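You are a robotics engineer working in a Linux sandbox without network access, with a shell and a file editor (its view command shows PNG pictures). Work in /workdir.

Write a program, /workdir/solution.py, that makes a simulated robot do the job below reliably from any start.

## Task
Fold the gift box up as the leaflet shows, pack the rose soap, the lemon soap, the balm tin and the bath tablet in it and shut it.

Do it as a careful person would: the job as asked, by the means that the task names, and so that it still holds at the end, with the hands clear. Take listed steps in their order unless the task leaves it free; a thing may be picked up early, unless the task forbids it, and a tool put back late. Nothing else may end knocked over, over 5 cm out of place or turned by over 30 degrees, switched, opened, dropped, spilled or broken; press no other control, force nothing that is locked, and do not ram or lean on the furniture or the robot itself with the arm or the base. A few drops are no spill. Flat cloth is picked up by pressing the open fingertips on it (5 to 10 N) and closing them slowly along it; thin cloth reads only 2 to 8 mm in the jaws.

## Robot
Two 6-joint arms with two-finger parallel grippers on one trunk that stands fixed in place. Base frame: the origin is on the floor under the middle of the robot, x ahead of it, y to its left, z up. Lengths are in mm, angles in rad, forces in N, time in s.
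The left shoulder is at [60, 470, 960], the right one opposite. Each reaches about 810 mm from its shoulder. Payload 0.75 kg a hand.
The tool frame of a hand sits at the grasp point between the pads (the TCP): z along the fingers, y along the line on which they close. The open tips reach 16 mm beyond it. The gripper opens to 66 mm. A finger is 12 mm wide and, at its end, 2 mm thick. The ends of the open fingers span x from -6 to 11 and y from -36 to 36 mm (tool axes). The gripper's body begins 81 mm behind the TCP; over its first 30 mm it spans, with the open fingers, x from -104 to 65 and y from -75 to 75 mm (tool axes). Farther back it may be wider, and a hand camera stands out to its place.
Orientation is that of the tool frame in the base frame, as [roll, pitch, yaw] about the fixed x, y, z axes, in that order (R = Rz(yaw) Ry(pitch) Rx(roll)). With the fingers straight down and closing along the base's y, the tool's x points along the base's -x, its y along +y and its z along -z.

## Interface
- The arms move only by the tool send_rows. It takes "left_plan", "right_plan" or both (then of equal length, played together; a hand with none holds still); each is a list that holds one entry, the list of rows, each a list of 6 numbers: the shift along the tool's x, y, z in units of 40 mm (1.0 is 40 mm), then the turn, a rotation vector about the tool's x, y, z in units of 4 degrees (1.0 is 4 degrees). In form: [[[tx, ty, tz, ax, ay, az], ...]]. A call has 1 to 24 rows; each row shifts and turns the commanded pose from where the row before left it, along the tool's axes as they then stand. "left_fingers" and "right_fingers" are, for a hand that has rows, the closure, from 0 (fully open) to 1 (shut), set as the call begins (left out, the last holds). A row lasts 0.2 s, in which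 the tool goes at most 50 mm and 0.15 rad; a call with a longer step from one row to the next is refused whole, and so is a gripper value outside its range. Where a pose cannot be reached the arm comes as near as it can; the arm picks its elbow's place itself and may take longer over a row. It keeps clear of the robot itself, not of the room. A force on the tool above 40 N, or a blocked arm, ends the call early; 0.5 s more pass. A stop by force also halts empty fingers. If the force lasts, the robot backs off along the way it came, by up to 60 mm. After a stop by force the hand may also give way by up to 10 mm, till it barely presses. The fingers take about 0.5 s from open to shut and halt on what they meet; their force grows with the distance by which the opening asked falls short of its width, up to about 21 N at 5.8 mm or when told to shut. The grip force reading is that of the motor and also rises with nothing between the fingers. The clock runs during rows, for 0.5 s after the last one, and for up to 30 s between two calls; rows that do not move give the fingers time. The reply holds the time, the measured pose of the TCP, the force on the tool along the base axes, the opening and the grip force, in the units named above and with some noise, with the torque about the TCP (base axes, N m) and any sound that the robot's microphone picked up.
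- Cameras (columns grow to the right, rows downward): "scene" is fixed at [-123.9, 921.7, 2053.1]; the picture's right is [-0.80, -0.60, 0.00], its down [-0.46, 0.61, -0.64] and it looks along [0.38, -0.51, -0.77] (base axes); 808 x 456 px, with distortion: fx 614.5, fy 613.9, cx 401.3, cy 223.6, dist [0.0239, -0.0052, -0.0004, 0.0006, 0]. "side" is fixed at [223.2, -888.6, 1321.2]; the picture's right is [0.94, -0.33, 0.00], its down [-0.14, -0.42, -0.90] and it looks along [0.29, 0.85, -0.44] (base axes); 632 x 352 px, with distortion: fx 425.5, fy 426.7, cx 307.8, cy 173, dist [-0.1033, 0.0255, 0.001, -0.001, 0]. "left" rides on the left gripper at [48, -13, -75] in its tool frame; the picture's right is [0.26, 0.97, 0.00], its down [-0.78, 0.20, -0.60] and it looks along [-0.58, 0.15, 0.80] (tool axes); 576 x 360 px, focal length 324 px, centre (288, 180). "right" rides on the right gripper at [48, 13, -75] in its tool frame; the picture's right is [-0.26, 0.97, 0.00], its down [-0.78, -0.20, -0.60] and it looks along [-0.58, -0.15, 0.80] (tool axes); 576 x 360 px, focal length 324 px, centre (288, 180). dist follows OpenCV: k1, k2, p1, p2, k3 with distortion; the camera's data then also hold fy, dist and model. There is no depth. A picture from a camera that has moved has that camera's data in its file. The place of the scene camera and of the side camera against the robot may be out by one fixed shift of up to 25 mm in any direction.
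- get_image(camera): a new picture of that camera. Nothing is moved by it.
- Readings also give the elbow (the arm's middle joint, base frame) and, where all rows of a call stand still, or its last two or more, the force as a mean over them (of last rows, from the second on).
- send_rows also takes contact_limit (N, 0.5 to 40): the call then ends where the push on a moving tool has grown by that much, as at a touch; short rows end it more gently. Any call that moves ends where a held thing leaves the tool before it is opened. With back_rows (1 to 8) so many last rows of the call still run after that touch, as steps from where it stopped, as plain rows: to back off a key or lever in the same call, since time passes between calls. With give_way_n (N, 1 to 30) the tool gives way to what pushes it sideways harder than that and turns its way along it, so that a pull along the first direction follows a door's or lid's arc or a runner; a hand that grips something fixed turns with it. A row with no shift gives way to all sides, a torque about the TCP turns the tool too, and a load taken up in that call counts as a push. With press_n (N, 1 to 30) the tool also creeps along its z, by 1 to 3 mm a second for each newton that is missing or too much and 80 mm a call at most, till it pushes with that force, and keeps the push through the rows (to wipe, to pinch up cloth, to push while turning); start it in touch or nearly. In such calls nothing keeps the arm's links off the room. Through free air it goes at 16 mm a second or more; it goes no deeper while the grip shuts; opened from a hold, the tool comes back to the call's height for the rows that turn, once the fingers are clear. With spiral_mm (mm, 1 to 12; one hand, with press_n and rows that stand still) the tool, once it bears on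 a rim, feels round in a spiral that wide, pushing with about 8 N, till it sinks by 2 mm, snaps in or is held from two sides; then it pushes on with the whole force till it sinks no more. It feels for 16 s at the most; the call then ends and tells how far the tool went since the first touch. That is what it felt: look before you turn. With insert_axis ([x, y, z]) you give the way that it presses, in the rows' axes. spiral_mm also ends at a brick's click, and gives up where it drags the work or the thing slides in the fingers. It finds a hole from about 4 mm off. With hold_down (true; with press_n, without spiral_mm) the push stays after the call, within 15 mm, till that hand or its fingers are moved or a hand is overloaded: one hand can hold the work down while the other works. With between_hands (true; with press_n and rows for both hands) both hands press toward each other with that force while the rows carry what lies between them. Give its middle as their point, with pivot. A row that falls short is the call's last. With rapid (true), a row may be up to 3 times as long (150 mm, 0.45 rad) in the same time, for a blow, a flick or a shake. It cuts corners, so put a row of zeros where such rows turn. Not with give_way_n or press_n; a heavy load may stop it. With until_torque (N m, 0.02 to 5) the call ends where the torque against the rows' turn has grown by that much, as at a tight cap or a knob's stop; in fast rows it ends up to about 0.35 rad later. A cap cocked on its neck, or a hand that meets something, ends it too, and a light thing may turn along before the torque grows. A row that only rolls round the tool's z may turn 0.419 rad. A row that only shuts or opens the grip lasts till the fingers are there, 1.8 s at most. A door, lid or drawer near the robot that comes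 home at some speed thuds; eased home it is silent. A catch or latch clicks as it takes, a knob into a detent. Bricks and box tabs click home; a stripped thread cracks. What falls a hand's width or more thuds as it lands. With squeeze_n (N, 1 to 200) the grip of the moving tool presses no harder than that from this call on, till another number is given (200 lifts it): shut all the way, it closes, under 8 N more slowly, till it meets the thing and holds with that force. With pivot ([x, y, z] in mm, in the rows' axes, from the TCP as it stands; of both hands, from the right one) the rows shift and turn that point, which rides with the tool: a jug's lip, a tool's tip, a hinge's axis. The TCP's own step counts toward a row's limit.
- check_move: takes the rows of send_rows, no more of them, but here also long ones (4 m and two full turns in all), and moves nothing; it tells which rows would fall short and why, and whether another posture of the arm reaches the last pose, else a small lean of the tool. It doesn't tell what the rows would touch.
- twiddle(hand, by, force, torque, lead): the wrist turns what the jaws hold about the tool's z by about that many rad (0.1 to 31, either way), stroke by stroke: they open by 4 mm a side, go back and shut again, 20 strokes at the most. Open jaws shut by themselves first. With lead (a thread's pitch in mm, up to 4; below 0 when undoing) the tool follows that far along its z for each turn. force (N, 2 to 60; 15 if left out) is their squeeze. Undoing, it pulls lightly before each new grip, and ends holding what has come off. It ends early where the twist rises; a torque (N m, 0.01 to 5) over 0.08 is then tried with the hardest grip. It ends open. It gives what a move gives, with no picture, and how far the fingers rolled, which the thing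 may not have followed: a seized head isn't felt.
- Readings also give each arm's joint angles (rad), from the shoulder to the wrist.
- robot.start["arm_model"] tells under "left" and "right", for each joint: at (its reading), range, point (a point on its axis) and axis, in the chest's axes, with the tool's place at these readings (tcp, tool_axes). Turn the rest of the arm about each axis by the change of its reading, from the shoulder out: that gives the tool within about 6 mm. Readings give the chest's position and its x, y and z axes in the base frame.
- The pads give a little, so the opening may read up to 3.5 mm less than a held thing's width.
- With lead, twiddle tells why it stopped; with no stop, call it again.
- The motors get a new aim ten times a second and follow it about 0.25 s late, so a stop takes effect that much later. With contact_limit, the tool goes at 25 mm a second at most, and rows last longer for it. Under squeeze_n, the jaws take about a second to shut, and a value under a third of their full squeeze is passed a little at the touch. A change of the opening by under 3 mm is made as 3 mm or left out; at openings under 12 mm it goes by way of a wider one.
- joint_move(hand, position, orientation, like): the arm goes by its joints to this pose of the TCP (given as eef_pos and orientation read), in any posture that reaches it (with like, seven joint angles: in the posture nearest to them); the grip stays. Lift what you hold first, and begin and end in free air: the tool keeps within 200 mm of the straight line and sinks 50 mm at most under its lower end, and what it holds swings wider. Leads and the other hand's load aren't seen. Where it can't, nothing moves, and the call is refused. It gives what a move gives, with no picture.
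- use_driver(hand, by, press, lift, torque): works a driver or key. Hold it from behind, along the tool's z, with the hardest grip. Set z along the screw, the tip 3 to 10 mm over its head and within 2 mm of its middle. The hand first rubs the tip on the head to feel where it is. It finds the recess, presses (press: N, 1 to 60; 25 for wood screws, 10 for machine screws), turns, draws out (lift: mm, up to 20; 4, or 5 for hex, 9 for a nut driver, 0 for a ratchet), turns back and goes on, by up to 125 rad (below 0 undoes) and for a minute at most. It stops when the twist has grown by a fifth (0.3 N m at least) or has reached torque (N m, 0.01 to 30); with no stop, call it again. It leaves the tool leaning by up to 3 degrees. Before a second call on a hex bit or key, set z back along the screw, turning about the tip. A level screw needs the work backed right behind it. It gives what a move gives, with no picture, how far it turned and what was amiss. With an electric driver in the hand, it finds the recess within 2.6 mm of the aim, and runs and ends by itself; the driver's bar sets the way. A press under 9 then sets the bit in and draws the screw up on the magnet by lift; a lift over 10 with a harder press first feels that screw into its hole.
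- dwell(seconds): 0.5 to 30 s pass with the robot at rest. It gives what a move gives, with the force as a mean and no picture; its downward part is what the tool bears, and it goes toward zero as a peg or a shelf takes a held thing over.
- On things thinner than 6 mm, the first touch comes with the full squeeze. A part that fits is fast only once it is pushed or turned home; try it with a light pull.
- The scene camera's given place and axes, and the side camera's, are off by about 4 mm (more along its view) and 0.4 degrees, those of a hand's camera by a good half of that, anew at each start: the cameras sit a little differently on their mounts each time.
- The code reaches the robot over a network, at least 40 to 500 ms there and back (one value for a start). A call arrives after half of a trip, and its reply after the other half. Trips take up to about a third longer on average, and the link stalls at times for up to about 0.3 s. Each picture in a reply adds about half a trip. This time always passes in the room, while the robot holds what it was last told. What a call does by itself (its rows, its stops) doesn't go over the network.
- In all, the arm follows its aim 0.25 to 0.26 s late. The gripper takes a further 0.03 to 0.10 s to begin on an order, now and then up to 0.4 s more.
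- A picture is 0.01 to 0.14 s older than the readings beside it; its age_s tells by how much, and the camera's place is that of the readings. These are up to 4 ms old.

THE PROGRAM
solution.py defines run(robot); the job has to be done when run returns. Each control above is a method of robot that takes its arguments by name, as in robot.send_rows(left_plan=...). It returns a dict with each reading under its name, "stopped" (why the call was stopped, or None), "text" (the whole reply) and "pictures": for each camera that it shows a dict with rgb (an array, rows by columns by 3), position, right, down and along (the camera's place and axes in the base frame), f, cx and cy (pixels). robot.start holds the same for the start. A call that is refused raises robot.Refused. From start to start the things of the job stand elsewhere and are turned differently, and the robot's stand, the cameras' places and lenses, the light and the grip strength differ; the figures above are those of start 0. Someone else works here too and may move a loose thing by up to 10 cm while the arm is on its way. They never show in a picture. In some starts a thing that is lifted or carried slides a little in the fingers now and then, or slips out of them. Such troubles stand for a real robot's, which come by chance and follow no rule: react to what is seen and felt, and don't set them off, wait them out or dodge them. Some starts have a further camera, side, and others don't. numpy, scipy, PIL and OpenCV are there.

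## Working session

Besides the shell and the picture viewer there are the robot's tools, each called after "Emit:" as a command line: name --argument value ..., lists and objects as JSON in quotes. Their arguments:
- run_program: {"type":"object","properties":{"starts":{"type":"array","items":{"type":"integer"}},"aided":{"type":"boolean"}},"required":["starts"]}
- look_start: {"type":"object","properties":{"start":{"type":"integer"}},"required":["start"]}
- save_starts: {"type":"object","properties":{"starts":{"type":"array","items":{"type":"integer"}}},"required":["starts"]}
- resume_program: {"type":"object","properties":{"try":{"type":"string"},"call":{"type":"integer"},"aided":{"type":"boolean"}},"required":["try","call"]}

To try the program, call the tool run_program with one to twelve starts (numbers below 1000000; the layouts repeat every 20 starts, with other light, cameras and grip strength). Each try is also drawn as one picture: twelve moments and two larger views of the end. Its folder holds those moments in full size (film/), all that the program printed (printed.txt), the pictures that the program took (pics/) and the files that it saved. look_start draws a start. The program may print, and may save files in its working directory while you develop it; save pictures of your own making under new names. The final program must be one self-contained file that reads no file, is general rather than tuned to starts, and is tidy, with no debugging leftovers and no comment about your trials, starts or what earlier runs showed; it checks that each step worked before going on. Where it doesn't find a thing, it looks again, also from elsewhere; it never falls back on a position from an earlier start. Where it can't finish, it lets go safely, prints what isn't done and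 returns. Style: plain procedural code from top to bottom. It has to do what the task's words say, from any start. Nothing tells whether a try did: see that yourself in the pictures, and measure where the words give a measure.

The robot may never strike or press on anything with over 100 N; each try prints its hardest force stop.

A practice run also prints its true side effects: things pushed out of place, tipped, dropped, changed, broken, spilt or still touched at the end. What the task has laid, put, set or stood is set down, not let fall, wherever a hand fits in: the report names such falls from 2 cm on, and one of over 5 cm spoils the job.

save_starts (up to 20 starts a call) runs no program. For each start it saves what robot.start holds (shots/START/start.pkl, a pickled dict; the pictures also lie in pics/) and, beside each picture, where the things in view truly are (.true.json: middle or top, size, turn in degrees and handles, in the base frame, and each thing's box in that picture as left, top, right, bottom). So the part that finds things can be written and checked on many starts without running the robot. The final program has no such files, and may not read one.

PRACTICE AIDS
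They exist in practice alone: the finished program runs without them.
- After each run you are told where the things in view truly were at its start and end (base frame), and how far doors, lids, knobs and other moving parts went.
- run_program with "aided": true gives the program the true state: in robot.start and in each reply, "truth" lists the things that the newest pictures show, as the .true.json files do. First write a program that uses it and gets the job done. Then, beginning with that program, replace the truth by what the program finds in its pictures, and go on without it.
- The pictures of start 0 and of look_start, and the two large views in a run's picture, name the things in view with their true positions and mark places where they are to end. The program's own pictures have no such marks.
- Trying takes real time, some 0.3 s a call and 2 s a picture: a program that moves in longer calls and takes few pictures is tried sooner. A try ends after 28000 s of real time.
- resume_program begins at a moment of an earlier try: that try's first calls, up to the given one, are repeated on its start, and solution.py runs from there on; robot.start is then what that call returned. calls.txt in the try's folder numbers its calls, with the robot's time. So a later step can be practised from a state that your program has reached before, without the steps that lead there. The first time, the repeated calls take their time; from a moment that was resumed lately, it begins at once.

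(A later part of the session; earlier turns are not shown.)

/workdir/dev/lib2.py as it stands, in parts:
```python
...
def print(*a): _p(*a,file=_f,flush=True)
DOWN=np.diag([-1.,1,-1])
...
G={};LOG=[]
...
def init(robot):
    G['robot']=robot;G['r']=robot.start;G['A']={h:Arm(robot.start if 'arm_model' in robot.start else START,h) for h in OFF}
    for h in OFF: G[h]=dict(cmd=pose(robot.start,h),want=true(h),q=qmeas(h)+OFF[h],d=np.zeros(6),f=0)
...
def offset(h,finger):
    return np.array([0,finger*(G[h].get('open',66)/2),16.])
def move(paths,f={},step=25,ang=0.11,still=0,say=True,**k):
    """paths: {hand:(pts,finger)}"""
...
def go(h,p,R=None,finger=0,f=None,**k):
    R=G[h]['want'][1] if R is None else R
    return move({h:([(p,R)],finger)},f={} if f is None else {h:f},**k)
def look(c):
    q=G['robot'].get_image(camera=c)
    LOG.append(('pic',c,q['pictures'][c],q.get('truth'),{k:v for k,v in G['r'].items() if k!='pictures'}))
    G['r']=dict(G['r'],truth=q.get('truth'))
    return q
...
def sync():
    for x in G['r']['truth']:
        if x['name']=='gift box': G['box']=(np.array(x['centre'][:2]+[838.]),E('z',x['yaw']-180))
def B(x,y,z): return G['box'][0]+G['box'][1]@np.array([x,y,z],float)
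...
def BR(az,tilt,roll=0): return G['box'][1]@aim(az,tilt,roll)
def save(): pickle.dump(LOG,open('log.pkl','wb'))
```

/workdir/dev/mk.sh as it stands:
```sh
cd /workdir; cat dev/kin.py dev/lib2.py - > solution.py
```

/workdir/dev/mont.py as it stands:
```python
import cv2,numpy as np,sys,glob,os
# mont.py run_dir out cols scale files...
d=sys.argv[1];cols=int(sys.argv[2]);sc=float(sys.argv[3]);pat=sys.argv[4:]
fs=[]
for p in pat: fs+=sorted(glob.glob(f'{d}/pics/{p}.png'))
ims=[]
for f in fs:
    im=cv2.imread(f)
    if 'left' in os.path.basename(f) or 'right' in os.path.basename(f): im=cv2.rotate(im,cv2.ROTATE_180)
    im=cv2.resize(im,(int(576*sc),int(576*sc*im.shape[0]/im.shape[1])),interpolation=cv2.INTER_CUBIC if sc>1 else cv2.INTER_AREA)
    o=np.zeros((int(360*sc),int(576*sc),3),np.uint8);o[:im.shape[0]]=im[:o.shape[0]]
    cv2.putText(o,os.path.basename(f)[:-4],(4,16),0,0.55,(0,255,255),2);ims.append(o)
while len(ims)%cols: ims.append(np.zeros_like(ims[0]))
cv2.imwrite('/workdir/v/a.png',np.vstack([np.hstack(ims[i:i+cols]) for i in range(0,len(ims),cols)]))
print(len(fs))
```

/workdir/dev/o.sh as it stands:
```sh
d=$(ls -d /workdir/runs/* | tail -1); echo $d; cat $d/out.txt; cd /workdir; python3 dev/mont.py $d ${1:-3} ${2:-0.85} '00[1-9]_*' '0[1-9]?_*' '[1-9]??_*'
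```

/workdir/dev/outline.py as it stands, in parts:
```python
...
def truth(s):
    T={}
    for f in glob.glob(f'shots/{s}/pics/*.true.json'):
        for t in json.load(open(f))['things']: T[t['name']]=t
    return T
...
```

```bash
cd /workdir; cat > /tmp/t.py <<'E'
import sys;sys.path.insert(0,'dev')
from outline import *
for s in range(20):
    T=truth(s);b=T['gift box'];a=np.radians(b['yaw']-180);c=np.array(b['centre'][:2]);R=np.array([[np.cos(a),-np.sin(a)],[np.sin(a),np.cos(a)]])
    L=np.array([60,470.]);Rr=np.array([60,-470.])
    d=lambda S,x,y:int(np.linalg.norm(c+R@[x,y]-S))
    it=[R.T@(np.array(T[n]['centre'][:2])-c) for n in ('rose soap','lemon soap','balm tin','bath tablet')]
    print(f"{s:2d} {c} yaw{(b['yaw'])%360-180:4.0f} L:c{d(L,0,0)} fw{d(L,0,80)} tab{d(L,0,174)} | R:c{d(Rr,0,0)} farear{d(Rr,76,110)} flap{d(Rr,0,-312)} | items",[tuple(int(v) for v in i) for i in it],'R',[d(Rr,*i) for i in it],'L',[d(L,*i) for i in it], 'Sh',(R.T@(L-c)).round(),(R.T@(Rr-c)).round())
E
python3 /tmp/t.py; python3 - <<'E'
import sys;sys.path.insert(0,'/workdir/dev')
import os;os.chdir('/workdir')
from outline import *
T={}
for s in (5,12,3,2):
    t=truth(s);b=t['gift box'];a=np.radians(b['yaw']-180);c=np.array(b['centre'][:2]);R=np.array([[np.cos(a),-np.sin(a)],[np.sin(a),np.cos(a)]])
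    for n,x in t.items():
        if 'gift' not in n and 'centre' in x: print(s,n,(R.T@(np.array(x['centre'][:2])-c)).round(),x['centre'][2],x.get('size'),x.get('yaw'))
E
```

```text
 0 [ 532. -156.] yaw   7 L:c784 fw715 tab639 | R:c566 farear687 flap510 | items [(63, 325), (-52, 237), (26, 239), (-22, 345)] R [813, 669, 726, 770] L [576, 557, 606, 498] Sh [-392.  679.] [-507. -254.]
 1 [ 529. -156.] yaw   8 L:c782 fw713 tab635 | R:c564 farear683 flap512 | items [(45, 315), (-39, 262), (59, 221), (-27, 333)] R [788, 690, 735, 752] L [561, 541, 636, 496] Sh [-377.  685.] [-508. -246.]
 2 [ 384. -102.] yaw   9 L:c657 fw583 tab498 | R:c490 farear620 flap377 | items [(110, 312), (14, 246), (97, 232), (20, 339)] R [793, 683, 723, 763] L [456, 443, 504, 373] Sh [-231.  616.] [-378. -313.]
 3 [ 382. -101.] yaw   4 L:c655 fw584 tab503 | R:c489 farear621 flap348 | items [(49, 335), (-47, 250), (42, 239), (-51, 341)] R [788, 667, 703, 747] L [418, 413, 478, 340] Sh [-281.  592.] [-347. -346.]
 4 [ 335. -254.] yaw  11 L:c774 fw695 tab603 | R:c349 farear471 flap346 | items [(115, 291), (14, 238), (114, 225), (49, 333)] R [620, 514, 573, 611] L [532, 544, 591, 466] Sh [-132.  763.] [-311. -160.]
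 5 [ 410. -100.] yaw   0 L:c668 fw602 tab528 | R:c509 farear641 flap354 | items [(31, 316), (-69, 239), (16, 242), (-55, 324)] R [784, 670, 713, 754] L [457, 434, 491, 384] Sh [-350.  570.] [-350. -370.]
 6 [ 366. -205.] yaw   4 L:c741 fw666 tab581 | R:c404 farear533 flap331 | items [(57, 335), (-25, 249), (42, 241), (-22, 316)] R [693, 575, 607, 635] L [478, 502, 544, 445] Sh [-258.  695.] [-324. -243.]
 7 [ 410. -200.] yaw   0 L:c755 fw686 tab607 | R:c442 farear570 flap352 | items [(15, 333), (-55, 233), (29, 238), (-56, 329)] R [704, 583, 633, 667] L [496, 527, 574, 450] Sh [-350.  670.] [-350. -270.]
 8 [ 506. -102.] yaw   6 L:c725 fw658 tab584 | R:c578 farear704 flap482 | items [(63, 336), (-34, 246), (61, 233), (-18, 323)] R [852, 721, 775, 792] L [527, 507, 586, 467] Sh [-384.  615.] [-482. -319.]
 9 [332. -98.] yaw  -2 L:c629 fw560 tab482 | R:c460 farear594 flap267 | items [(60, 340), (-44, 242), (46, 248), (-55, 324)] R [788, 659, 700, 734] L [413, 400, 458, 332] Sh [-292.  558.] [-259. -381.]
10 [ 436. -235.] yaw  -4 L:c799 fw732 tab658 | R:c443 farear571 flap362 | items [(-17, 358), (-111, 275), (-28, 270), (-91, 351)] R [707, 590, 625, 667] L [516, 508, 566, 465] Sh [-424.  677.] [-359. -261.]
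11 [379. -99.] yaw -16 L:c652 fw598 tab544 | R:c489 farear621 flap243 | items [(-57, 381), (-106, 249), (0, 285), (-132, 349)] R [839, 700, 757, 796] L [413, 413, 495, 348] Sh [-463.  459.] [-204. -445.]
12 [ 460. -101.] yaw   0 L:c697 fw633 tab563 | R:c544 farear675 flap404 | items [(18, 332), (-57, 251), (13, 232), (-69, 342)] R [816, 708, 729, 784] L [481, 469, 534, 402] Sh [-400.  571.] [-400. -369.]
13 [ 388. -149.] yaw  -5 L:c700 fw634 tab562 | R:c458 farear592 flap300 | items [(25, 333), (-42, 232), (40, 244), (-75, 317)] R [754, 634, 683, 702] L [479, 491, 543, 407] Sh [-381.  588.] [-299. -348.]
14 [ 510. -100.] yaw   0 L:c726 fw665 tab599 | R:c582 farear712 flap453 | items [(17, 322), (-62, 219), (24, 234), (-59, 333)] R [834, 705, 767, 804] L [528, 523, 581, 457] Sh [-450.  570.] [-450. -370.]
15 [ 483. -256.] yaw  -7 L:c840 fw778 tab709 | R:c474 farear600 flap396 | items [(-20, 313), (-102, 231), (-20, 236), (-114, 331)] R [687, 574, 623, 657] L [603, 596, 651, 518] Sh [-508.  669.] [-394. -264.]
16 [ 483. -100.] yaw -21 L:c709 fw670 tab633 | R:c561 farear694 flap320 | items [(-70, 312), (-112, 209), (-13, 239), (-162, 302)] R [831, 722, 777, 806] L [532, 515, 601, 443] Sh [-599.  381.] [-262. -497.]
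17 [ 383. -158.] yaw -17 L:c706 fw651 tab594 | R:c449 farear582 flap232 | items [(-30, 329), (-97, 218), (-20, 252), (-108, 325)] R [746, 622, 675, 726] L [494, 489, 535, 424] Sh [-492.  506.] [-218. -393.]
18 [397. -53.] yaw  -8 L:c622 fw564 tab503 | R:c536 farear669 flap312 | items [(-14, 307), (-68, 219), (10, 239), (-101, 311)] R [810, 710, 756, 791] L [424, 421, 477, 344] Sh [-407.  471.] [-276. -460.]
19 [ 434. -258.] yaw -16 L:c818 fw762 tab701 | R:c429 farear562 flap301 | items [(-31, 338), (-90, 225), (-19, 251), (-104, 320)] R [699, 572, 625, 657] L [588, 598, 641, 532] Sh [-560.  597.] [-301. -307.]
5 rose soap [ 31. 316.] 847.0 [52.0, 36.0, 18.0] -105.0
5 lemon soap [-69. 239.] 847.0 [52.0, 36.0, 18.0] -80.0
5 balm tin [ 16. 242.] 847.0 [41.0, 41.0, 18.0] -7.0
5 bath tablet [-55. 324.] 847.0 [42.0, 42.0, 18.0] -4.0
5 UV steriliser start button [133. 400.] 868.0 None None
12 rose soap [ 18. 332.] 847.0 [52.0, 36.0, 18.0] -72.0
12 lemon soap [-57. 251.] 847.0 [52.0, 36.0, 18.0] -72.0
12 balm tin [ 13. 232.] 847.0 [41.0, 41.0, 18.0] -2.0
12 bath tablet [-69. 342.] 847.0 [42.0, 42.0, 18.0] -1.0
12 UV steriliser start button [133. 401.] 868.0 None None
3 rose soap [ 50. 335.] 847.0 [52.0, 36.0, 18.0] -88.0
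3 lemon soap [-48. 251.] 847.0 [52.0, 36.0, 18.0] -88.0
3 balm tin [ 43. 240.] 847.0 [41.0, 41.0, 18.0] 4.0
3 bath tablet [-51. 341.] 847.0 [42.0, 42.0, 18.0] -11.0
2 rose soap [110. 313.] 847.0 [52.0, 36.0, 18.0] -110.0
2 lemon soap [ 15. 247.] 847.0 [52.0, 36.0, 18.0] -77.0
2 balm tin [ 98. 233.] 847.0 [41.0, 41.0, 18.0] 8.0
2 bath tablet [ 20. 339.] 847.0 [42.0, 42.0, 18.0] -13.0
```

```bash
cd /workdir; (cat <<'E'
def pinch(h,x,y,az,roll,fa,tilts,sq=12,press=10,t0=2.5,dx=0):
    R=BR(az,t0,roll)
    go(h,B(x,y,50),R,finger=fa,f=0,say=False)
    go(h,B(x,y,6),R,finger=fa,step=10,say=False)
    go(h,B(x,y,3-press),R,finger=fa,step=4,say=False)
    move({h:([(B(x,y,3-press),R)],fa)},still=3,squeeze_n=sq,**{h+'_fingers':1})
    for t in tilts:
        G[h]['open']=G['r'][h+'_opening']
        p,Rr=G[h]['want'];a=p+Rr@offset(h,fa);a[2]=841-press
        go(h,a,BR(az,t,roll),finger=fa,ang=0.05)
    look('side')
    G[h]['open']=G['r'][h+'_opening']
    p,Rr=G[h]['want'];a=p+Rr@offset(h,fa);a[2]=843
    go(h,a,finger=fa,step=4)
    p,Rr=G[h]['want']
    go(h,p+Rr@[0,0,16],f=max(0,1-(G[h]['open']+25)/66),still=2)
    go(h,p+[0,0,60],R);look(h);sync()
def run(robot):
    init(robot);sync()
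    go('left',[260,380,1080],DOWN,say=False)
    h='right';look(h)
    pinch(h,-58,0,0,-90,-1,[-8,-16,-24,-32])
    pinch(h,-58,0,0,-90,-1,[-6,-12,-18,-24])
    pinch(h,-58,0,0,-90,-1,[-6,-12,-18])
    go(h,B(-60,0,80),still=24)
    save()
E
) | sh dev/mk.sh
```

```text
(no output)
```

Emit:
run_program --starts '[5]' --aided true

```text
start 5: the program ran to its end; ended at 74 s after 42 calls; force stops 0; side effects: none; picture: runs/014_start5/film.png
truly, at the start (base frame, mm): gift box middle [410.0, -100.0, 839.0], turned 180.0 degrees; rose soap middle [441.0, 216.0, 847.0], turned -105.0 degrees; gift box inside top [410.0, -102.0, 841.0], turned 180.0 degrees; lemon soap middle [341.0, 139.0, 847.0], turned -80.0 degrees; balm tin middle [426.0, 142.0, 847.0], turned -7.0 degrees; bath tablet middle [355.0, 224.0, 847.0], turned -4.0 degrees; gift box right front ear middle [312.0, 5.0, 839.0], turned to -0.0 degrees (shut 90.0, open 0.0); gift box right side middle [312.0, -100.0, 839.0], turned to 0.0 degrees (shut 90.0, open 0.0); gift box front wall middle [410.0, 3.0, 839.0], turned to -0.0 degrees (shut 90.0, open 0.0); gift box wall top middle [410.0, 28.0, 839.0], turned to 0.0 degrees (shut 90.0, open 0.0); gift box inner wall middle [410.0, 52.0, 839.0], turned to 0.0 degrees (shut 90.0, open 0.0); gift box right back ear middle [312.0, -203.0, 839.0], turned to 0.0 degrees (shut 90.0, open 0.0); UV steriliser start button middle [543.0, 300.0, 868.0], slid to -0.0 (shut 0.0, open 2.0); gift box back wall middle [410.0, -204.0, 839.0], turned to -0.0 degrees (shut 90.0, open 0.0); gift box left front ear middle [508.0, 5.0, 839.0], turned to -0.0 degrees (shut 90.0, open 0.0); gift box left side middle [508.0, -100.0, 839.0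], turned to 0.0 degrees (shut 90.0, open 0.0)
truly, at the end (base frame, mm): gift box middle [430.0, -94.0, 840.0], turned 180.0 degrees; rose soap middle [441.0, 216.0, 847.0], turned -105.0 degrees; gift box inside top [430.0, -96.0, 841.0], turned 180.0 degrees; lemon soap middle [341.0, 139.0, 847.0], turned -80.0 degrees; balm tin middle [426.0, 142.0, 847.0], turned -7.0 degrees; bath tablet middle [355.0, 224.0, 847.0], turned -4.0 degrees; gift box right side middle [333.0, -94.0, 847.0], turned to 20.2 degrees (shut 90.0, open 0.0); gift box right back ear middle [333.0, -197.0, 847.0], turned to 0.0 degrees (shut 90.0, open 0.0); gift box right front ear middle [333.0, 11.0, 847.0], turned to 0.0 degrees (shut 90.0, open 0.0); gift box front wall middle [430.0, 9.0, 840.0], turned to 0.0 degrees (shut 90.0, open 0.0); gift box back wall middle [430.0, -197.0, 840.0], turned to 0.0 degrees (shut 90.0, open 0.0); gift box wall top middle [430.0, 34.0, 840.0], turned to -0.0 degrees (shut 90.0, open 0.0); gift box left side middle [528.0, -94.0, 840.0], turned to 0.5 degrees (shut 90.0, open 0.0); gift box inner wall middle [430.0, 58.0, 840.0], turned to -0.0 degrees (shut 90.0, open 0.0); gift box left back ear middle [528.0, -197.0, 840.0], turned to 0.0 degrees (shut 90.0, open 0.0); gift box left front ear middle [528.0, 11.0, 840.0], turned to 0.0 degrees (shut 90.0, open 0.0)
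truly, parts that move: gift box right front ear turns from 90 (shut) to 0 (open) degrees: -0 at the start, -0 to -0 on the way, 0 at the end; gift box right side turns from 90 (shut) to 0 (open) degrees: 0 at the start, 0 to 45 on the way, 20.2 at the end; gift box front wall turns from 90 (shut) to 0 (open) degrees: -0 at the start, -0 to -0 on the way, 0 at the end; gift box wall top turns from 90 (shut) to 0 (open) degrees: 0 at the start, 0 to 0 on the way, -0 at the end; gift box inner wall turns from 90 (shut) to 0 (open) degrees: 0 at the start, 0 to 0 on the way, -0 at the end; gift box right back ear turns from 90 (shut) to 0 (open) degrees: 0 at the start, 0 to 0 on the way, 0 at the end; UV steriliser start button slides from 0 (shut) to 2 (open) mm: -0 at the start, -0 to -0 on the way, -0 at the end; gift box back wall turns from 90 (shut) to 0 (open) degrees: -0 at the start, -0 to 0.1 on the way, 0 at the end
```

```bash
cd /workdir; sh dev/o.sh
```

```text
/workdir/runs/014_start5
 r [-58.   0.  -7.] err [-2.4  1.4 10.6] F [-6. -6. 18.] op 56.7  | 408,-100,839 y0 t0 
 r [-62.6   0.   -7. ] err [-0.2  3.9 10.8] F [-6. -6. 12.] op 55.0  | 410,-98,839 y0 t0 rs=13 
 r [-63.5   0.   -7. ] err [ 0.1  3.9 10.8] F [-6. -6. 14.] op 54.1  | 410,-97,839 y0 t0 rs=24 
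 r [-63.9   0.   -7. ] err [-0.5  4.6 10.7] F [-5. -5. 12.] op 51.0  | 410,-97,839 y0 t0 rs=33 
 r [-65.3   0.   -7. ] err [-1.6  5.3  8.3] F [-4. -3.  9.] op 37.9  | 412,-97,839 y0 t0 rs=14 
 r [-70.9   0.    5. ] err [0.5 2.1 1.7] F [ 1.  2. -1.] op 12.8  | 411,-97,840 y0 t0 rs=14 
 r [-87.   0.  15.] err [1.4 3.6 5.9] F [2. 2. 0.] op 62.2  | 414,-97,839 y0 t0 rs=14 
 r [-78.5   0.   88.6] err [-0.2  1.4  0.8] F [3. 4. 1.] op 62.4  | 415,-97,840 y0 t0 rs=14 
 r [-58.   0.  -7.] err [-4.   3.1 10.9] F [-6. -7. 18.] op 53.4  | 411,-95,839 y0 t0 rs=14 
 r [-64.3   0.   -7. ] err [-1.8  5.8 10.5] F [-5. -4. 12.] op 50.5  | 413,-93,839 y0 t0 rs=26 
 r [-65.7   0.   -7. ] err [-2.3  6.5 10.2] F [-4. -4. 12.] op 45.0  | 415,-93,839 y-1 t0 rs=32 
 r [-68.4   0.   -7. ] err [-5.4  6.9 10.4] F [-7. -4. 10.] op 38.9  | 416,-93,839 y-1 t0 rs=37 
 r [-71.3   0.   -7. ] err [-5.2  7.3 11.3] F [-7. -6. 12.] op 38.5  | 416,-93,839 y-1 t0 rs=42 
 r [-71.5   0.    5. ] err [-0.3  2.5  2.9] F [-1. -0. -2.] op 33.4  | 422,-96,840 y0 t0 rs=45 
 r [-89.1   0.   12.8] err [-0.2  2.3  4.7] F [-1. -0. -1.] op 63.4  | 423,-96,840 y0 t0 rs=19 
 r [-82.6   0.   87.4] err [-0.5  1.6  1.1] F [3. 3. 0.] op 63.4  | 423,-96,840 y0 t0 rs=19 
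 r [-58.   0.  -7.] err [-2.3  2.5 10.9] F [-5. -7. 19.] op 50.9  | 420,-95,839 y0 t0 rs=19 
 r [-65.5   0.   -7. ] err [-0.7  4.5 10.4] F [-6. -7. 13.] op 48.8  | 421,-93,839 y0 t0 rs=30 
 r [-66.6   0.   -7. ] err [-1.4  5.3 10.6] F [-6. -6. 13.] op 45.1  | 422,-93,839 y0 t0 rs=38 
 r [-68.4   0.   -7. ] err [-4.1  5.8 10.3] F [-8. -5. 12.] op 39.3  | 422,-93,839 y0 t0 rs=43 
 r [-71.2   0.    5. ] err [-1.3  2.9  2.5] F [-0.  1. -1.] op 31.6  | 428,-94,840 y0 t0 rs=45 
 r [-89.8   0.   11.1] err [0.5 1.7 4.5] F [ 0. -1. -1.] op 64.5  | 430,-94,840 y0 t0 rs=20 
 r [-84.9   0.   86.3] err [-0.9  1.9  1.7] F [3. 3. 1.] op 64.5  | 430,-94,840 y0 t0 rs=20 
 r [-60.   0.  80.] err [ 0.8 -0.3 -0.1] F [-3. -3. -0.] op 64.5  | 430,-94,840 y0 t0 rs=20 
7
```

```bash
cd /workdir; cat > dev/ops2.py <<'E'
def pinch(h,x,y,az,roll,fa,tilts,sq=12,press=10,t0=2.5,say=False):
    R=BR(az,t0,roll)
    go(h,B(x,y,50),R,finger=fa,f=0,say=False)
    go(h,B(x,y,6),R,finger=fa,step=10,say=False)
    go(h,B(x,y,3-press),R,finger=fa,step=4,say=False)
    move({h:([(B(x,y,3-press),R)],fa)},still=3,squeeze_n=sq,say=say,**{h+'_fingers':1})
    for t in tilts:
        G[h]['open']=G['r'][h+'_opening']
        p,Rr=G[h]['want'];a=p+Rr@offset(h,fa);a[2]=841-press
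        go(h,a,BR(az,t,roll),finger=fa,ang=0.05)
    G[h]['open']=G['r'][h+'_opening']
    p,Rr=G[h]['want']
    go(h,p+Rr@[0,0,16],f=0,still=2,say=False)
    go(h,p+[0,0,50],R);sync()
E
(cat dev/ops2.py; cat <<'E'
def run(robot):
    init(robot);sync()
    go('left',[260,380,1080],DOWN,say=False)
    h='right';look(h)
    pinch(h,-58,0,0,-90,-1,[-22])
    R=BR(0,35,-90)
    go(h,B(-140,-45,50),R,f=1,squeeze_n=200)
    go('left',B(40,65,80),BR(-65,42),f=1,say=False)
    go('left',B(40,65,-14),step=15);look(h);sync()
    def arc(a,r=36):
        a=np.radians(a);return B(-76.5-r*np.cos(a)-3*np.sin(a),-45,1.5+r*np.sin(a)-3*np.cos(a))
    go(h,B(-130,-45,2),R,step=8)
    go(h,B(-111,-45,2),R,step=4);look(h)
    cur=10
    for a in (45,60,75,90,105,120,135,150,165):
        move({h:([(arc(t),R) for t in np.arange(cur,a+1,5)],0)},step=8)
        cur=int(a*0.3)
        move({h:([(arc(t),R) for t in np.arange(a,cur-1,-5)],0)},step=8)
    look(h)
    for i in range(3): go(h,arc(cur),still=23)
    look('scene')
    save()
E
) | sh dev/mk.sh
```

```text
(no output)
```

Emit:
run_program --starts '[5]' --aided true

```text
start 5: the program ran to its end; ended at 121 s after 40 calls; force stops 0; side effects: guest box is still touched; picture: runs/015_start5/film.png
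truly, at the start (base frame, mm): gift box middle [410.0, -100.0, 839.0], turned 180.0 degrees; rose soap middle [441.0, 216.0, 847.0], turned -105.0 degrees; gift box inside top [410.0, -102.0, 841.0], turned 180.0 degrees; lemon soap middle [341.0, 139.0, 847.0], turned -80.0 degrees; balm tin middle [426.0, 142.0, 847.0], turned -7.0 degrees; bath tablet middle [355.0, 224.0, 847.0], turned -4.0 degrees; gift box right front ear middle [312.0, 5.0, 839.0], turned to -0.0 degrees (shut 90.0, open 0.0); gift box right side middle [312.0, -100.0, 839.0], turned to 0.0 degrees (shut 90.0, open 0.0); gift box front wall middle [410.0, 3.0, 839.0], turned to -0.0 degrees (shut 90.0, open 0.0); gift box wall top middle [410.0, 28.0, 839.0], turned to 0.0 degrees (shut 90.0, open 0.0); gift box inner wall middle [410.0, 52.0, 839.0], turned to 0.0 degrees (shut 90.0, open 0.0); gift box right back ear middle [312.0, -203.0, 839.0], turned to 0.0 degrees (shut 90.0, open 0.0); UV steriliser start button middle [543.0, 300.0, 868.0], slid to -0.0 (shut 0.0, open 2.0); gift box back wall middle [410.0, -204.0, 839.0], turned to -0.0 degrees (shut 90.0, open 0.0); gift box left front ear middle [508.0, 5.0, 839.0], turned to -0.0 degrees (shut 90.0, open 0.0); gift box left side middle [508.0, -100.0, 839.0], turned to 0.0 degrees (shut 90.0, open 0.0)
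truly, at the end (base frame, mm): gift box middle [426.0, -101.0, 839.0], turned -178.0 degrees; rose soap middle [441.0, 216.0, 847.0], turned -105.0 degrees; gift box inside top [426.0, -102.0, 841.0], turned -178.0 degrees; lemon soap middle [341.0, 139.0, 847.0], turned -80.0 degrees; balm tin middle [426.0, 142.0, 847.0], turned -7.0 degrees; bath tablet middle [355.0, 224.0, 847.0], turned -4.0 degrees; gift box front wall middle [422.0, 3.0, 840.0], turned to 0.9 degrees (shut 90.0, open 0.0); gift box right side middle [329.0, -104.0, 844.0], turned to 10.6 degrees (shut 90.0, open 0.0); gift box wall top middle [422.0, 28.0, 840.0], turned to 0.0 degrees (shut 90.0, open 0.0); gift box left front ear middle [520.0, 8.0, 840.0], turned to 1.1 degrees (shut 90.0, open 0.0); gift box right back ear middle [333.0, -207.0, 843.0], turned to -0.0 degrees (shut 90.0, open 0.0); gift box inner wall middle [421.0, 52.0, 841.0], turned to 0.0 degrees (shut 90.0, open 0.0); gift box left side middle [524.0, -97.0, 840.0], turned to 0.0 degrees (shut 90.0, open 0.0); gift box right front ear middle [325.0, 1.0, 844.0], turned to 1.3 degrees (shut 90.0, open 0.0); gift box back wall middle [430.0, -204.0, 839.0], turned to -0.0 degrees (shut 90.0, open 0.0); gift box right lid wing middle [345.0, -308.0, 840.0], turned to 0.0 degrees (shut 90.0, open 0.0)
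truly, parts that move: gift box right front ear turns from 90 (shut) to 0 (open) degrees: -0 at the start, -0 to 1.3 on the way, 1.3 at the end; gift box right side turns from 90 (shut) to 0 (open) degrees: 0 at the start, 0 to 31 on the way, 10.6 at the end; gift box front wall turns from 90 (shut) to 0 (open) degrees: -0 at the start, -0 to 3.5 on the way, 0.9 at the end; gift box wall top turns from 90 (shut) to 0 (open) degrees: 0 at the start, 0 to 0 on the way, 0 at the end; gift box inner wall turns from 90 (shut) to 0 (open) degrees: 0 at the start, 0 to 0 on the way, 0 at the end; gift box right back ear turns from 90 (shut) to 0 (open) degrees: 0 at the start, 0 to 0 on the way, -0 at the end; UV steriliser start button slides from 0 (shut) to 2 (open) mm: -0 at the start, -0 to -0 on the way, -0 at the end; gift box back wall turns from 90 (shut) to 0 (open) degrees: -0 at the start, -1.1 to -0 on the way, -0 at the end
```

```bash
cd /workdir; sh dev/o.sh
```

```text
/workdir/runs/015_start5
 r [-62.3   0.   -7. ] err [-0.5  4.7 10.3] F [-5. -5. 12.] op 51.1  | 410,-97,839 y0 t0 rs=31 
 r [-82.9   0.   68.6] err [-0.4  2.1  1.4] F [3. 3. 0.] op 65.8  | 416,-97,840 y0 t0 rs=9 
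 r [-140.  -45.   50.] err [-0.   3.   0.8] F [ 0.  3. -1.] op 0.0  | 416,-97,840 y0 t0 rs=9 
 l [ 40.  65. -14.] err [ 3.8 -2.9 16.3] F [-1.  3.  9.] op 0.0  | 419,-100,840 y-1 t0 rs=9 
 r [-130.  -45.    2.] err [0.8 2.6 0.7] F [0. 1. 2.] op 0.0  | 419,-100,839 y-1 t0 rs=9 
 r [-111.  -45.    2.] err [-7.1  2.6 -1.2] F [-8. -7.  5.] op 0.0  | 419,-100,839 y-1 t0 rs=8 
 r [-104.1  -45.    24.8] err [-7.  -0.2 -4.9] F [-4. -3. -4.] op 0.0  | 422,-101,844 y1 t3 fw=3 rs=24 lfe=3 rfe=1 bw=-1 
 r [-112.   -45.     7.9] err [-1.2  1.  -0. ] F [-1. -0.  1.] op 0.0  | 422,-100,840 y0 t0 fw=1 rs=16 lfe=1 rfe=1 
 r [-98.1 -45.   30.4] err [-8.3 -0.9 -5.7] F [-6. -3. -5.] op 0.0  | 426,-101,845 y2 t3 fw=4 rs=26 lfe=3 rfe=1 bw=-1 
 r [-111.4  -45.    11. ] err [0.4 2.6 1.8] F [1. 0. 2.] op 0.0  | 426,-100,840 y2 t0 fw=1 rs=11 lfe=1 rfe=1 
 r [-89.9 -45.   35. ] err [-0.4  0.8  1. ] F [ 1.  1. -3.] op 0.0  | 426,-100,840 y2 t0 fw=1 rs=11 lfe=1 rfe=1 
 r [-110.4  -45.    14. ] err [0.3 1.8 1.8] F [-0.  0.  1.] op 0.0  | 426,-100,840 y2 t0 fw=1 rs=11 lfe=1 rfe=1 
 r [-81.4 -45.   37.3] err [-1.9  0.7  1.2] F [-2. -2.  1.] op 0.0  | 426,-100,840 y2 t0 fw=1 rs=11 lfe=1 rfe=1 
 r [-109.2  -45.    16.9] err [-0.1  1.3  1.6] F [-0.  0.  2.] op 0.0  | 426,-100,840 y2 t0 fw=1 rs=11 lfe=1 rfe=1 
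 r [-71.9 -45.   37.3] err [-1.4  0.   0.7] F [-2. -2.  1.] op 0.0  | 426,-100,840 y2 t0 fw=1 rs=11 lfe=1 rfe=1 
 r [-107.7  -45.    19.7] err [-0.1  2.   1.6] F [-0.  1.  1.] op 0.0  | 426,-100,840 y2 t0 fw=1 rs=11 lfe=1 rfe=1 
 r [-63.4 -45.   35.2] err [-0.8  0.3  1.1] F [-2. -2.  1.] op 0.0  | 426,-100,839 y2 t0 fw=1 rs=11 lfe=1 rfe=1 
 r [-106.   -45.    22.3] err [-0.   1.4  1.6] F [-1.  0.  2.] op 0.0  | 426,-100,839 y2 t0 fw=1 rs=11 lfe=1 rfe=1 
 r [-55.1 -45.   30.6] err [-0.8  1.2  0.4] F [-2. -1.  0.] op 0.0  | 426,-100,839 y2 t0 fw=1 rs=11 lfe=1 rfe=1 
 r [-106.   -45.    22.3] err [0.3 1.8 1.6] F [0. 1. 2.] op 0.0  | 426,-100,839 y2 t0 fw=1 rs=11 lfe=1 rfe=1 
 r [-46.8 -45.   22.1] err [-0.6  1.2  0.8] F [-2. -3.  1.] op 0.0  | 426,-100,839 y2 t0 fw=1 rs=11 lfe=1 rfe=1 
 r [-104.1  -45.    24.8] err [0.1 2.2 1.5] F [0. 1. 1.] op 0.0  | 426,-100,839 y2 t0 fw=1 rs=11 lfe=1 rfe=1 
 r [-42.5 -45.   13.7] err [0.5 2.3 1.6] F [-2. -2.  1.] op 0.0  | 426,-100,839 y2 t0 fw=1 rs=11 lfe=1 rfe=1 
 r [-101.9  -45.    27.1] err [2.  2.3 1.5] F [ 1. -0.  1.] op 0.0  | 426,-100,839 y2 t0 fw=1 rs=11 lfe=1 rfe=1 
 r [-102.4  -45.    26.7] err [ 0.7  2.1 -0.1] F [-0.  0.  1.] op 0.0  | 426,-101,839 y2 t0 fw=1 rs=11 lfe=1 rfe=1 
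 r [-102.4  -45.    26.7] err [ 0.3  1.9 -1. ] F [1. 1. 0.] op 0.0  | 426,-101,839 y2 t0 fw=1 rs=11 lfe=1 rfe=1 
 r [-102.4  -45.    26.7] err [-0.   1.6 -1.5] F [-0. -0.  1.] op 0.0  | 426,-101,839 y2 t0 fw=1 rs=11 lfe=1 rfe=1 
5
```

```bash
cd /workdir; (cat dev/ops2.py; cat <<'E'
def run(robot):
    init(robot);sync()
    go('left',[260,380,1080],DOWN,say=False)
    h='right';look(h)
    pinch(h,-58,0,0,-90,-1,[-24])
    pinch(h,-58,0,0,-90,-1,[-18])
    R=BR(0,40,-90)
    go(h,B(-140,-55,50),R,f=1,squeeze_n=200)
    go('left',B(-45,62,80),BR(-75,42),f=1,say=False)
    go('left',B(-45,62,-20),step=15);look(h);sync()
    def arc(a,r=33):
        a=np.radians(a);return B(-76.5-r*np.cos(a)-3*np.sin(a),-55,1.5+r*np.sin(a)-3*np.cos(a))
    go(h,B(-130,-55,2),R,step=8)
    go(h,B(-109,-55,2),R,step=4);look(h)
    cur=10
    for a in (45,60,75,90,105,120,135,150,165):
        move({h:([(arc(t),R) for t in np.arange(cur,a+1,5)],0)},step=8)
        cur=int(a*0.25)
        move({h:([(arc(t),R) for t in np.arange(a,cur-1,-5)],0)},step=8)
    look(h)
    for i in range(2): go(h,arc(cur),still=23)
    look('scene')
    save()
E
) | sh dev/mk.sh
```

```text
(no output)
```

Emit:
run_program --starts '[5]' --aided true

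```text
start 5: the program ran to its end; ended at 137 s after 47 calls; force stops 0; side effects: guest box is still touched; picture: runs/016_start5/film.png
truly, at the start (base frame, mm): gift box middle [410.0, -100.0, 839.0], turned 180.0 degrees; rose soap middle [441.0, 216.0, 847.0], turned -105.0 degrees; gift box inside top [410.0, -102.0, 841.0], turned 180.0 degrees; lemon soap middle [341.0, 139.0, 847.0], turned -80.0 degrees; balm tin middle [426.0, 142.0, 847.0], turned -7.0 degrees; bath tablet middle [355.0, 224.0, 847.0], turned -4.0 degrees; gift box right front ear middle [312.0, 5.0, 839.0], turned to -0.0 degrees (shut 90.0, open 0.0); gift box right side middle [312.0, -100.0, 839.0], turned to 0.0 degrees (shut 90.0, open 0.0); gift box front wall middle [410.0, 3.0, 839.0], turned to -0.0 degrees (shut 90.0, open 0.0); gift box wall top middle [410.0, 28.0, 839.0], turned to 0.0 degrees (shut 90.0, open 0.0); gift box inner wall middle [410.0, 52.0, 839.0], turned to 0.0 degrees (shut 90.0, open 0.0); gift box right back ear middle [312.0, -203.0, 839.0], turned to 0.0 degrees (shut 90.0, open 0.0); UV steriliser start button middle [543.0, 300.0, 868.0], slid to -0.0 (shut 0.0, open 2.0); gift box back wall middle [410.0, -204.0, 839.0], turned to -0.0 degrees (shut 90.0, open 0.0); gift box left front ear middle [508.0, 5.0, 839.0], turned to -0.0 degrees (shut 90.0, open 0.0); gift box left side middle [508.0, -100.0, 839.0], turned to 0.0 degrees (shut 90.0, open 0.0)
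truly, at the end (base frame, mm): gift box middle [438.0, -99.0, 839.0], turned -179.0 degrees; rose soap middle [441.0, 216.0, 847.0], turned -105.0 degrees; gift box inside top [438.0, -100.0, 841.0], turned -179.0 degrees; lemon soap middle [341.0, 139.0, 847.0], turned -80.0 degrees; balm tin middle [426.0, 142.0, 847.0], turned -7.0 degrees; bath tablet middle [355.0, 224.0, 847.0], turned -4.0 degrees; gift box front wall middle [437.0, 5.0, 840.0], turned to 1.1 degrees (shut 90.0, open 0.0); gift box right side middle [341.0, -99.0, 843.0], turned to 10.2 degrees (shut 90.0, open 0.0); gift box right front ear middle [340.0, 6.0, 843.0], turned to 0.0 degrees (shut 90.0, open 0.0); gift box right back ear middle [342.0, -202.0, 843.0], turned to 0.0 degrees (shut 90.0, open 0.0); gift box wall top middle [437.0, 30.0, 840.0], turned to -0.0 degrees (shut 90.0, open 0.0); gift box inner wall middle [437.0, 54.0, 841.0], turned to -0.0 degrees (shut 90.0, open 0.0); gift box back wall middle [439.0, -202.0, 840.0], turned to -0.0 degrees (shut 90.0, open 0.0); gift box left front ear middle [535.0, 8.0, 840.0], turned to 1.3 degrees (shut 90.0, open 0.0); gift box left side middle [537.0, -98.0, 840.0], turned to 0.0 degrees (shut 90.0, open 0.0); gift box right lid wing middle [352.0, -303.0, 840.0], turned to 0.0 degrees (shut 90.0, open 0.0)
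truly, parts that move: gift box right front ear turns from 90 (shut) to 0 (open) degrees: -0 at the start, -0 to -0 on the way, 0 at the end; gift box right side turns from 90 (shut) to 0 (open) degrees: 0 at the start, 0 to 36.7 on the way, 10.2 at the end; gift box front wall turns from 90 (shut) to 0 (open) degrees: -0 at the start, -0 to 1.3 on the way, 1.1 at the end; gift box wall top turns from 90 (shut) to 0 (open) degrees: 0 at the start, 0 to 0 on the way, -0 at the end; gift box inner wall turns from 90 (shut) to 0 (open) degrees: 0 at the start, 0 to 0 on the way, -0 at the end; gift box right back ear turns from 90 (shut) to 0 (open) degrees: 0 at the start, 0 to 0 on the way, 0 at the end; UV steriliser start button slides from 0 (shut) to 2 (open) mm: -0 at the start, -0 to -0 on the way, -0 at the end; gift box back wall turns from 90 (shut) to 0 (open) degrees: -0 at the start, -1.1 to -0 on the way, -0 at the end
```

```bash
cd /workdir; sh dev/o.sh
```

```text
/workdir/runs/016_start5
 r [-62.6   0.   -7. ] err [-1.3  5.2 10.2] F [-6. -4. 11.] op 49.6  | 410,-98,839 y0 t0 rs=32 
 r [-82.    0.   69.1] err [-0.5  1.   1.1] F [ 2.  3. -1.] op 66.0  | 418,-97,840 y-1 t0 rs=12 
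 r [-64.8   0.   -7. ] err [-1.4  5.7 10.3] F [-6. -6. 13.] op 47.4  | 418,-94,839 y-1 t0 rs=37 
 r [-84.8   0.   66.3] err [-0.5  1.6  0.9] F [3. 3. 0.] op 66.0  | 429,-94,840 y-2 t0 rs=13 
 r [-140.  -55.   50.] err [-0.8  2.5  0.9] F [ 1.  3. -1.] op 0.0  | 429,-94,840 y-2 t0 rs=13 
 l [-45.  62. -20.] err [ 4.  -3.6 22.5] F [-6. 11. 17.] op 0.0  | 431,-98,839 y-2 t0 rs=13 
 r [-130.  -55.    2.] err [-1.1  2.8  0.9] F [-0.  1.  1.] op 0.0  | 432,-99,839 y-2 t0 rs=13 
 r [-109.  -55.    2.] err [-5.2  2.2 -0.8] F [-6. -6.  2.] op 0.0  | 433,-98,839 y-2 t0 rs=12 
 r [-102.   -55.    22.7] err [-6.2  1.8 -5.2] F [-3. -1. -6.] op 0.0  | 435,-99,841 y-1 t1 fw=1 rs=30 bw=-1 lfe=1 
 r [-109.2  -55.     7.1] err [-2.3  2.3 -1. ] F [-2. -1.  1.] op 0.0  | 435,-99,839 y-1 t0 rs=17 fw=1 lfe=1 
 r [-97.4 -55.   27.2] err [-7.6  2.6 -4.7] F [-4.  1. -4.] op 0.0  | 437,-98,841 y0 t1 rs=32 fw=1 bw=-1 lfe=1 
 r [-109.2  -55.     7.1] err [-0.2  2.3 -0.1] F [1. 0. 1.] op 0.0  | 438,-98,839 y0 t0 rs=15 fw=1 lfe=1 
 r [-87.9 -55.   32.6] err [-1.8  2.7 -0.6] F [-0. -0. -2.] op 0.0  | 438,-98,839 y0 t0 fw=1 rs=15 lfe=1 
 r [-108.5  -55.    10. ] err [0.3 3.2 1.3] F [-0. -0.  2.] op 0.0  | 438,-98,839 y0 t0 rs=10 fw=1 lfe=1 
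 r [-80.6 -55.   34.4] err [-1.8  2.6 -0. ] F [-1. -1.  2.] op 0.0  | 438,-98,839 y0 t0 fw=1 rs=10 lfe=1 
 r [-107.7  -55.    12.7] err [-0.3  2.5  0. ] F [0. 0. 1.] op 0.0  | 438,-98,839 y0 t0 rs=10 fw=1 lfe=1 
 r [-72.6 -55.   34.4] err [-1.9  2.6 -1.2] F [-2. -4.  0.] op 0.0  | 438,-98,839 y0 t0 fw=1 rs=10 lfe=1 
 r [-106.6  -55.    15.4] err [-0.9  3.2 -1. ] F [0. 1. 2.] op 0.0  | 438,-98,839 y0 t0 rs=10 fw=1 lfe=1 
 r [-64.7 -55.   32.5] err [-2.2  2.9 -0.7] F [-2. -3.  1.] op 0.0  | 438,-98,839 y0 t0 fw=1 rs=10 lfe=1 
 r [-106.6  -55.    15.4] err [-0.1  3.3 -0.3] F [0. 0. 1.] op 0.0  | 438,-98,839 y0 t0 rs=10 fw=1 lfe=1 
 r [-55.3 -55.   27. ] err [-1.8  2.9 -0.9] F [-2. -2. -0.] op 0.0  | 438,-98,839 y0 t0 fw=1 rs=10 lfe=1 
 r [-105.3  -55.    18. ] err [-0.4  3.2 -0.4] F [1. 0. 1.] op 0.0  | 438,-98,839 y0 t0 rs=10 fw=1 lfe=1 
 r [-50.1 -55.   21.5] err [-2.1  3.1 -1.2] F [-2. -2.  1.] op 0.0  | 438,-98,839 y0 t0 fw=1 rs=10 lfe=1 
 r [-103.7  -55.    20.4] err [-0.9  3.4 -0.4] F [1. 1. 2.] op 0.0  | 438,-98,839 y1 t0 rs=10 fw=1 lfe=1 
 r [-46.  -55.   14.6] err [-2.3  2.3 -0.5] F [-2. -3.  0.] op 0.0  | 438,-98,839 y1 t0 fw=1 rs=10 lfe=1 
 r [-102.   -55.    22.7] err [-0.9  2.6 -0.5] F [1. 0. 2.] op 0.0  | 438,-98,839 y1 t0 fw=1 rs=10 lfe=1 
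 r [-103.4  -55.    20.9] err [-1.4  2.3 -1. ] F [0. 1. 1.] op 0.0  | 438,-99,839 y1 t0 fw=1 rs=10 lfe=1 
 r [-103.4  -55.    20.9] err [-1.8  2.1 -2. ] F [0. 0. 1.] op 0.0  | 438,-99,839 y1 t0 fw=1 rs=10 lfe=1 
5
```

```bash
cd /workdir; (cat dev/ops2.py; cat <<'E'
def run(robot):
    init(robot);sync()
    go('left',[260,380,1080],DOWN,say=False)
    h='right';look(h)
    pinch(h,-58,0,0,-90,-1,[-24])
    R=BR(0,40,-90)
    go(h,B(-140,-55,50),R,f=1,squeeze_n=200)
    go('left',B(-45,62,80),BR(-75,42),f=1,say=False)
    go('left',B(-45,62,-20),step=15);look(h);sync()
    def arc(a,r=28):
        a=np.radians(a);return B(-76.5-r*np.cos(a)-3*np.sin(a),-55,1.5+r*np.sin(a)-3*np.cos(a))
    go(h,B(-130,-55,2),R,step=8)
    go(h,B(-109,-55,2),R,step=4)
    go(h,B(-100,-55,8),R,step=4)
    go(h,B(-90,-55,13),R,step=4);look(h)
    cur=50
    for a in (60,75,90,105,120,135,150,165):
        move({h:([(arc(t),R) for t in np.arange(cur,a+1,5)],0)},step=8)
        move({h:([(arc(t),R) for t in np.arange(a,45,-5)]+[(B(-110,-55,5),R)],0)},step=8)
        go(h,B(-90,-55,13),R,step=4,say=False)
    go(h,B(-115,-55,3),R,step=8)
    look(h)
    for i in range(2): go(h,B(-115,-55,3),still=23)
    look('scene')
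    save()
E
) | sh dev/mk.sh
```

```text
(no output)
```

Emit:
run_program --starts '[5]' --aided true

```text
start 5: the program ran to its end; ended at 127 s after 49 calls; force stops 0; side effects: guest box is still touched; picture: runs/017_start5/film.png
truly, at the start (base frame, mm): gift box middle [410.0, -100.0, 839.0], turned 180.0 degrees; rose soap middle [441.0, 216.0, 847.0], turned -105.0 degrees; gift box inside top [410.0, -102.0, 841.0], turned 180.0 degrees; lemon soap middle [341.0, 139.0, 847.0], turned -80.0 degrees; balm tin middle [426.0, 142.0, 847.0], turned -7.0 degrees; bath tablet middle [355.0, 224.0, 847.0], turned -4.0 degrees; gift box right front ear middle [312.0, 5.0, 839.0], turned to -0.0 degrees (shut 90.0, open 0.0); gift box right side middle [312.0, -100.0, 839.0], turned to 0.0 degrees (shut 90.0, open 0.0); gift box front wall middle [410.0, 3.0, 839.0], turned to -0.0 degrees (shut 90.0, open 0.0); gift box wall top middle [410.0, 28.0, 839.0], turned to 0.0 degrees (shut 90.0, open 0.0); gift box inner wall middle [410.0, 52.0, 839.0], turned to 0.0 degrees (shut 90.0, open 0.0); gift box right back ear middle [312.0, -203.0, 839.0], turned to 0.0 degrees (shut 90.0, open 0.0); UV steriliser start button middle [543.0, 300.0, 868.0], slid to -0.0 (shut 0.0, open 2.0); gift box back wall middle [410.0, -204.0, 839.0], turned to -0.0 degrees (shut 90.0, open 0.0); gift box left front ear middle [508.0, 5.0, 839.0], turned to -0.0 degrees (shut 90.0, open 0.0); gift box left side middle [508.0, -100.0, 839.0], turned to 0.0 degrees (shut 90.0, open 0.0)
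truly, at the end (base frame, mm): gift box middle [436.0, -95.0, 839.0], turned -172.0 degrees; rose soap middle [441.0, 216.0, 847.0], turned -105.0 degrees; gift box inside top [437.0, -97.0, 841.0], turned -172.0 degrees; lemon soap middle [341.0, 139.0, 847.0], turned -80.0 degrees; balm tin middle [426.0, 142.0, 847.0], turned -7.0 degrees; bath tablet middle [355.0, 224.0, 847.0], turned -4.0 degrees; gift box front wall middle [422.0, 7.0, 840.0], turned to 0.1 degrees (shut 90.0, open 0.0); gift box right front ear middle [325.0, -5.0, 844.0], turned to 0.0 degrees (shut 90.0, open 0.0); gift box right side middle [340.0, -109.0, 844.0], turned to 12.3 degrees (shut 90.0, open 0.0); gift box wall top middle [418.0, 32.0, 840.0], turned to -0.0 degrees (shut 90.0, open 0.0); gift box right back ear middle [355.0, -210.0, 844.0], turned to 0.0 degrees (shut 90.0, open 0.0); gift box inner wall middle [415.0, 56.0, 840.0], turned to -0.0 degrees (shut 90.0, open 0.0); gift box left front ear middle [518.0, 23.0, 840.0], turned to 0.1 degrees (shut 90.0, open 0.0); gift box left side middle [534.0, -81.0, 840.0], turned to 0.0 degrees (shut 90.0, open 0.0); gift box back wall middle [451.0, -197.0, 840.0], turned to -0.0 degrees (shut 90.0, open 0.0); gift box right lid wing middle [378.0, -310.0, 840.0], turned to 0.0 degrees (shut 90.0, open 0.0)
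truly, parts that move: gift box right front ear turns from 90 (shut) to 0 (open) degrees: -0 at the start, -0 to -0 on the way, 0 at the end; gift box right side turns from 90 (shut) to 0 (open) degrees: 0 at the start, 0 to 33.1 on the way, 12.3 at the end; gift box front wall turns from 90 (shut) to 0 (open) degrees: -0 at the start, -0 to 0.1 on the way, 0.1 at the end; gift box wall top turns from 90 (shut) to 0 (open) degrees: 0 at the start, 0 to 0 on the way, -0 at the end; gift box inner wall turns from 90 (shut) to 0 (open) degrees: 0 at the start, 0 to 0 on the way, -0 at the end; gift box right back ear turns from 90 (shut) to 0 (open) degrees: 0 at the start, 0 to 0 on the way, 0 at the end; UV steriliser start button slides from 0 (shut) to 2 (open) mm: -0 at the start, -0 to -0 on the way, -0 at the end; gift box back wall turns from 90 (shut) to 0 (open) degrees: -0 at the start, -0 to -0 on the way, -0 at the end
```

```bash
cd /workdir; sh dev/o.sh
```

```text
/workdir/runs/017_start5
 r [-62.3   0.   -7. ] err [-1.3  4.5  9.9] F [-6. -5. 11.] op 49.8  | 410,-98,839 y0 t0 rs=33 
 r [-82.    0.   69.3] err [-0.   0.7  1.2] F [3. 3. 0.] op 66.0  | 418,-97,839 y-1 t0 rs=11 
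 r [-140.  -55.   50.] err [-0.4  2.8  1.1] F [ 0.  2. -1.] op 0.0  | 418,-97,839 y-1 t0 rs=11 
 l [-45.  62. -20.] err [ 4.3 -3.5 22.5] F [-5. 10. 18.] op 0.0  | 421,-101,840 y-1 t0 rs=11 
 r [-130.  -55.    2.] err [0.3 3.3 1. ] F [0. 1. 2.] op 0.0  | 421,-102,839 y-1 t0 rs=11 
 r [-109.  -55.    2.] err [-6.5  3.3 -0.7] F [-9. -7.  7.] op 0.0  | 422,-102,839 y0 t0 rs=11 
 r [-100.  -55.    8.] err [-5.4  0.4 -3.8] F [-4. -3. -3.] op 0.0  | 428,-99,840 y3 t0 rs=16 
 r [-90. -55.  13.] err [-4.2 -2.5 -4.9] F [-5. -4. -3.] op 0.0  | 435,-95,840 y7 t0 rs=21 
 r [-93.1 -55.   24.2] err [-0.3  2.3  0.9] F [-1.  0. -2.] op 0.0  | 435,-95,839 y7 t0 rs=12 
 r [-110.  -55.    5.] err [-0.2  3.6  1.1] F [0. 0. 2.] op 0.0  | 435,-95,839 y7 t0 rs=12 
 r [-86.6 -55.   27.8] err [-1.6  1.7  0.3] F [-1. -0. -3.] op 0.0  | 436,-94,839 y8 t0 rs=12 
 r [-110.  -55.    5.] err [-0.2  3.1  1.7] F [1. 1. 2.] op 0.0  | 436,-94,839 y8 t0 rs=12 
 r [-79.5 -55.   29.5] err [-1.3  3.2  1.2] F [-1. -2. -0.] op 0.0  | 436,-94,839 y8 t0 rs=12 
 r [-110.  -55.    5.] err [0.4 2.9 0.9] F [-0.  1.  1.] op 0.0  | 436,-94,839 y8 t0 rs=12 
 r [-72.2 -55.   29.3] err [-1.1  3.4 -0.4] F [-1. -1. -0.] op 0.0  | 436,-94,839 y8 t0 rs=12 
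 r [-110.  -55.    5.] err [0.2 3.2 0.8] F [0. 1. 2.] op 0.0  | 436,-94,839 y8 t0 rs=12 
 r [-65.1 -55.   27.2] err [-1.3  2.2 -0.4] F [-2. -3.  0.] op 0.0  | 436,-95,839 y8 t0 rs=12 
 r [-110.  -55.    5.] err [0.5 3.2 0.5] F [ 0. -1.  1.] op 0.0  | 436,-95,839 y8 t0 rs=12 
 r [-58.8 -55.   23.4] err [-1.8  2.4 -0.3] F [-2. -2.  0.] op 0.0  | 436,-95,839 y8 t0 rs=12 
 r [-110.  -55.    5.] err [-0.2  2.8  0.6] F [0. 1. 1.] op 0.0  | 436,-95,839 y8 t0 rs=12 
 r [-53.8 -55.   18.1] err [-1.4  2.   0.2] F [-1. -2.  2.] op 0.0  | 436,-95,839 y8 t0 rs=12 
 r [-110.  -55.    5.] err [-0.3  2.4  0.7] F [-0.  1.  2.] op 0.0  | 436,-95,839 y8 t0 rs=12 
 r [-50.2 -55.   11.6] err [-1.8  2.5  0.1] F [-2. -2.  2.] op 0.0  | 436,-95,839 y8 t0 rs=12 
 r [-110.  -55.    5.] err [-1.2  2.4  1.5] F [1. 1. 2.] op 0.0  | 436,-95,839 y8 t0 rs=12 
 r [-115.  -55.    3.] err [-1.3  2.1  0.5] F [ 1. -1.  1.] op 0.0  | 436,-95,839 y8 t0 rs=12 
 r [-115.  -55.    3.] err [-1.7  1.5 -0.1] F [ 1. -0.  2.] op 0.0  | 436,-95,839 y8 t0 rs=12 
 r [-115.  -55.    3.] err [-2.2  0.9 -0.7] F [ 0. -0.  1.] op 0.0  | 436,-95,839 y8 t0 rs=12 
5
```

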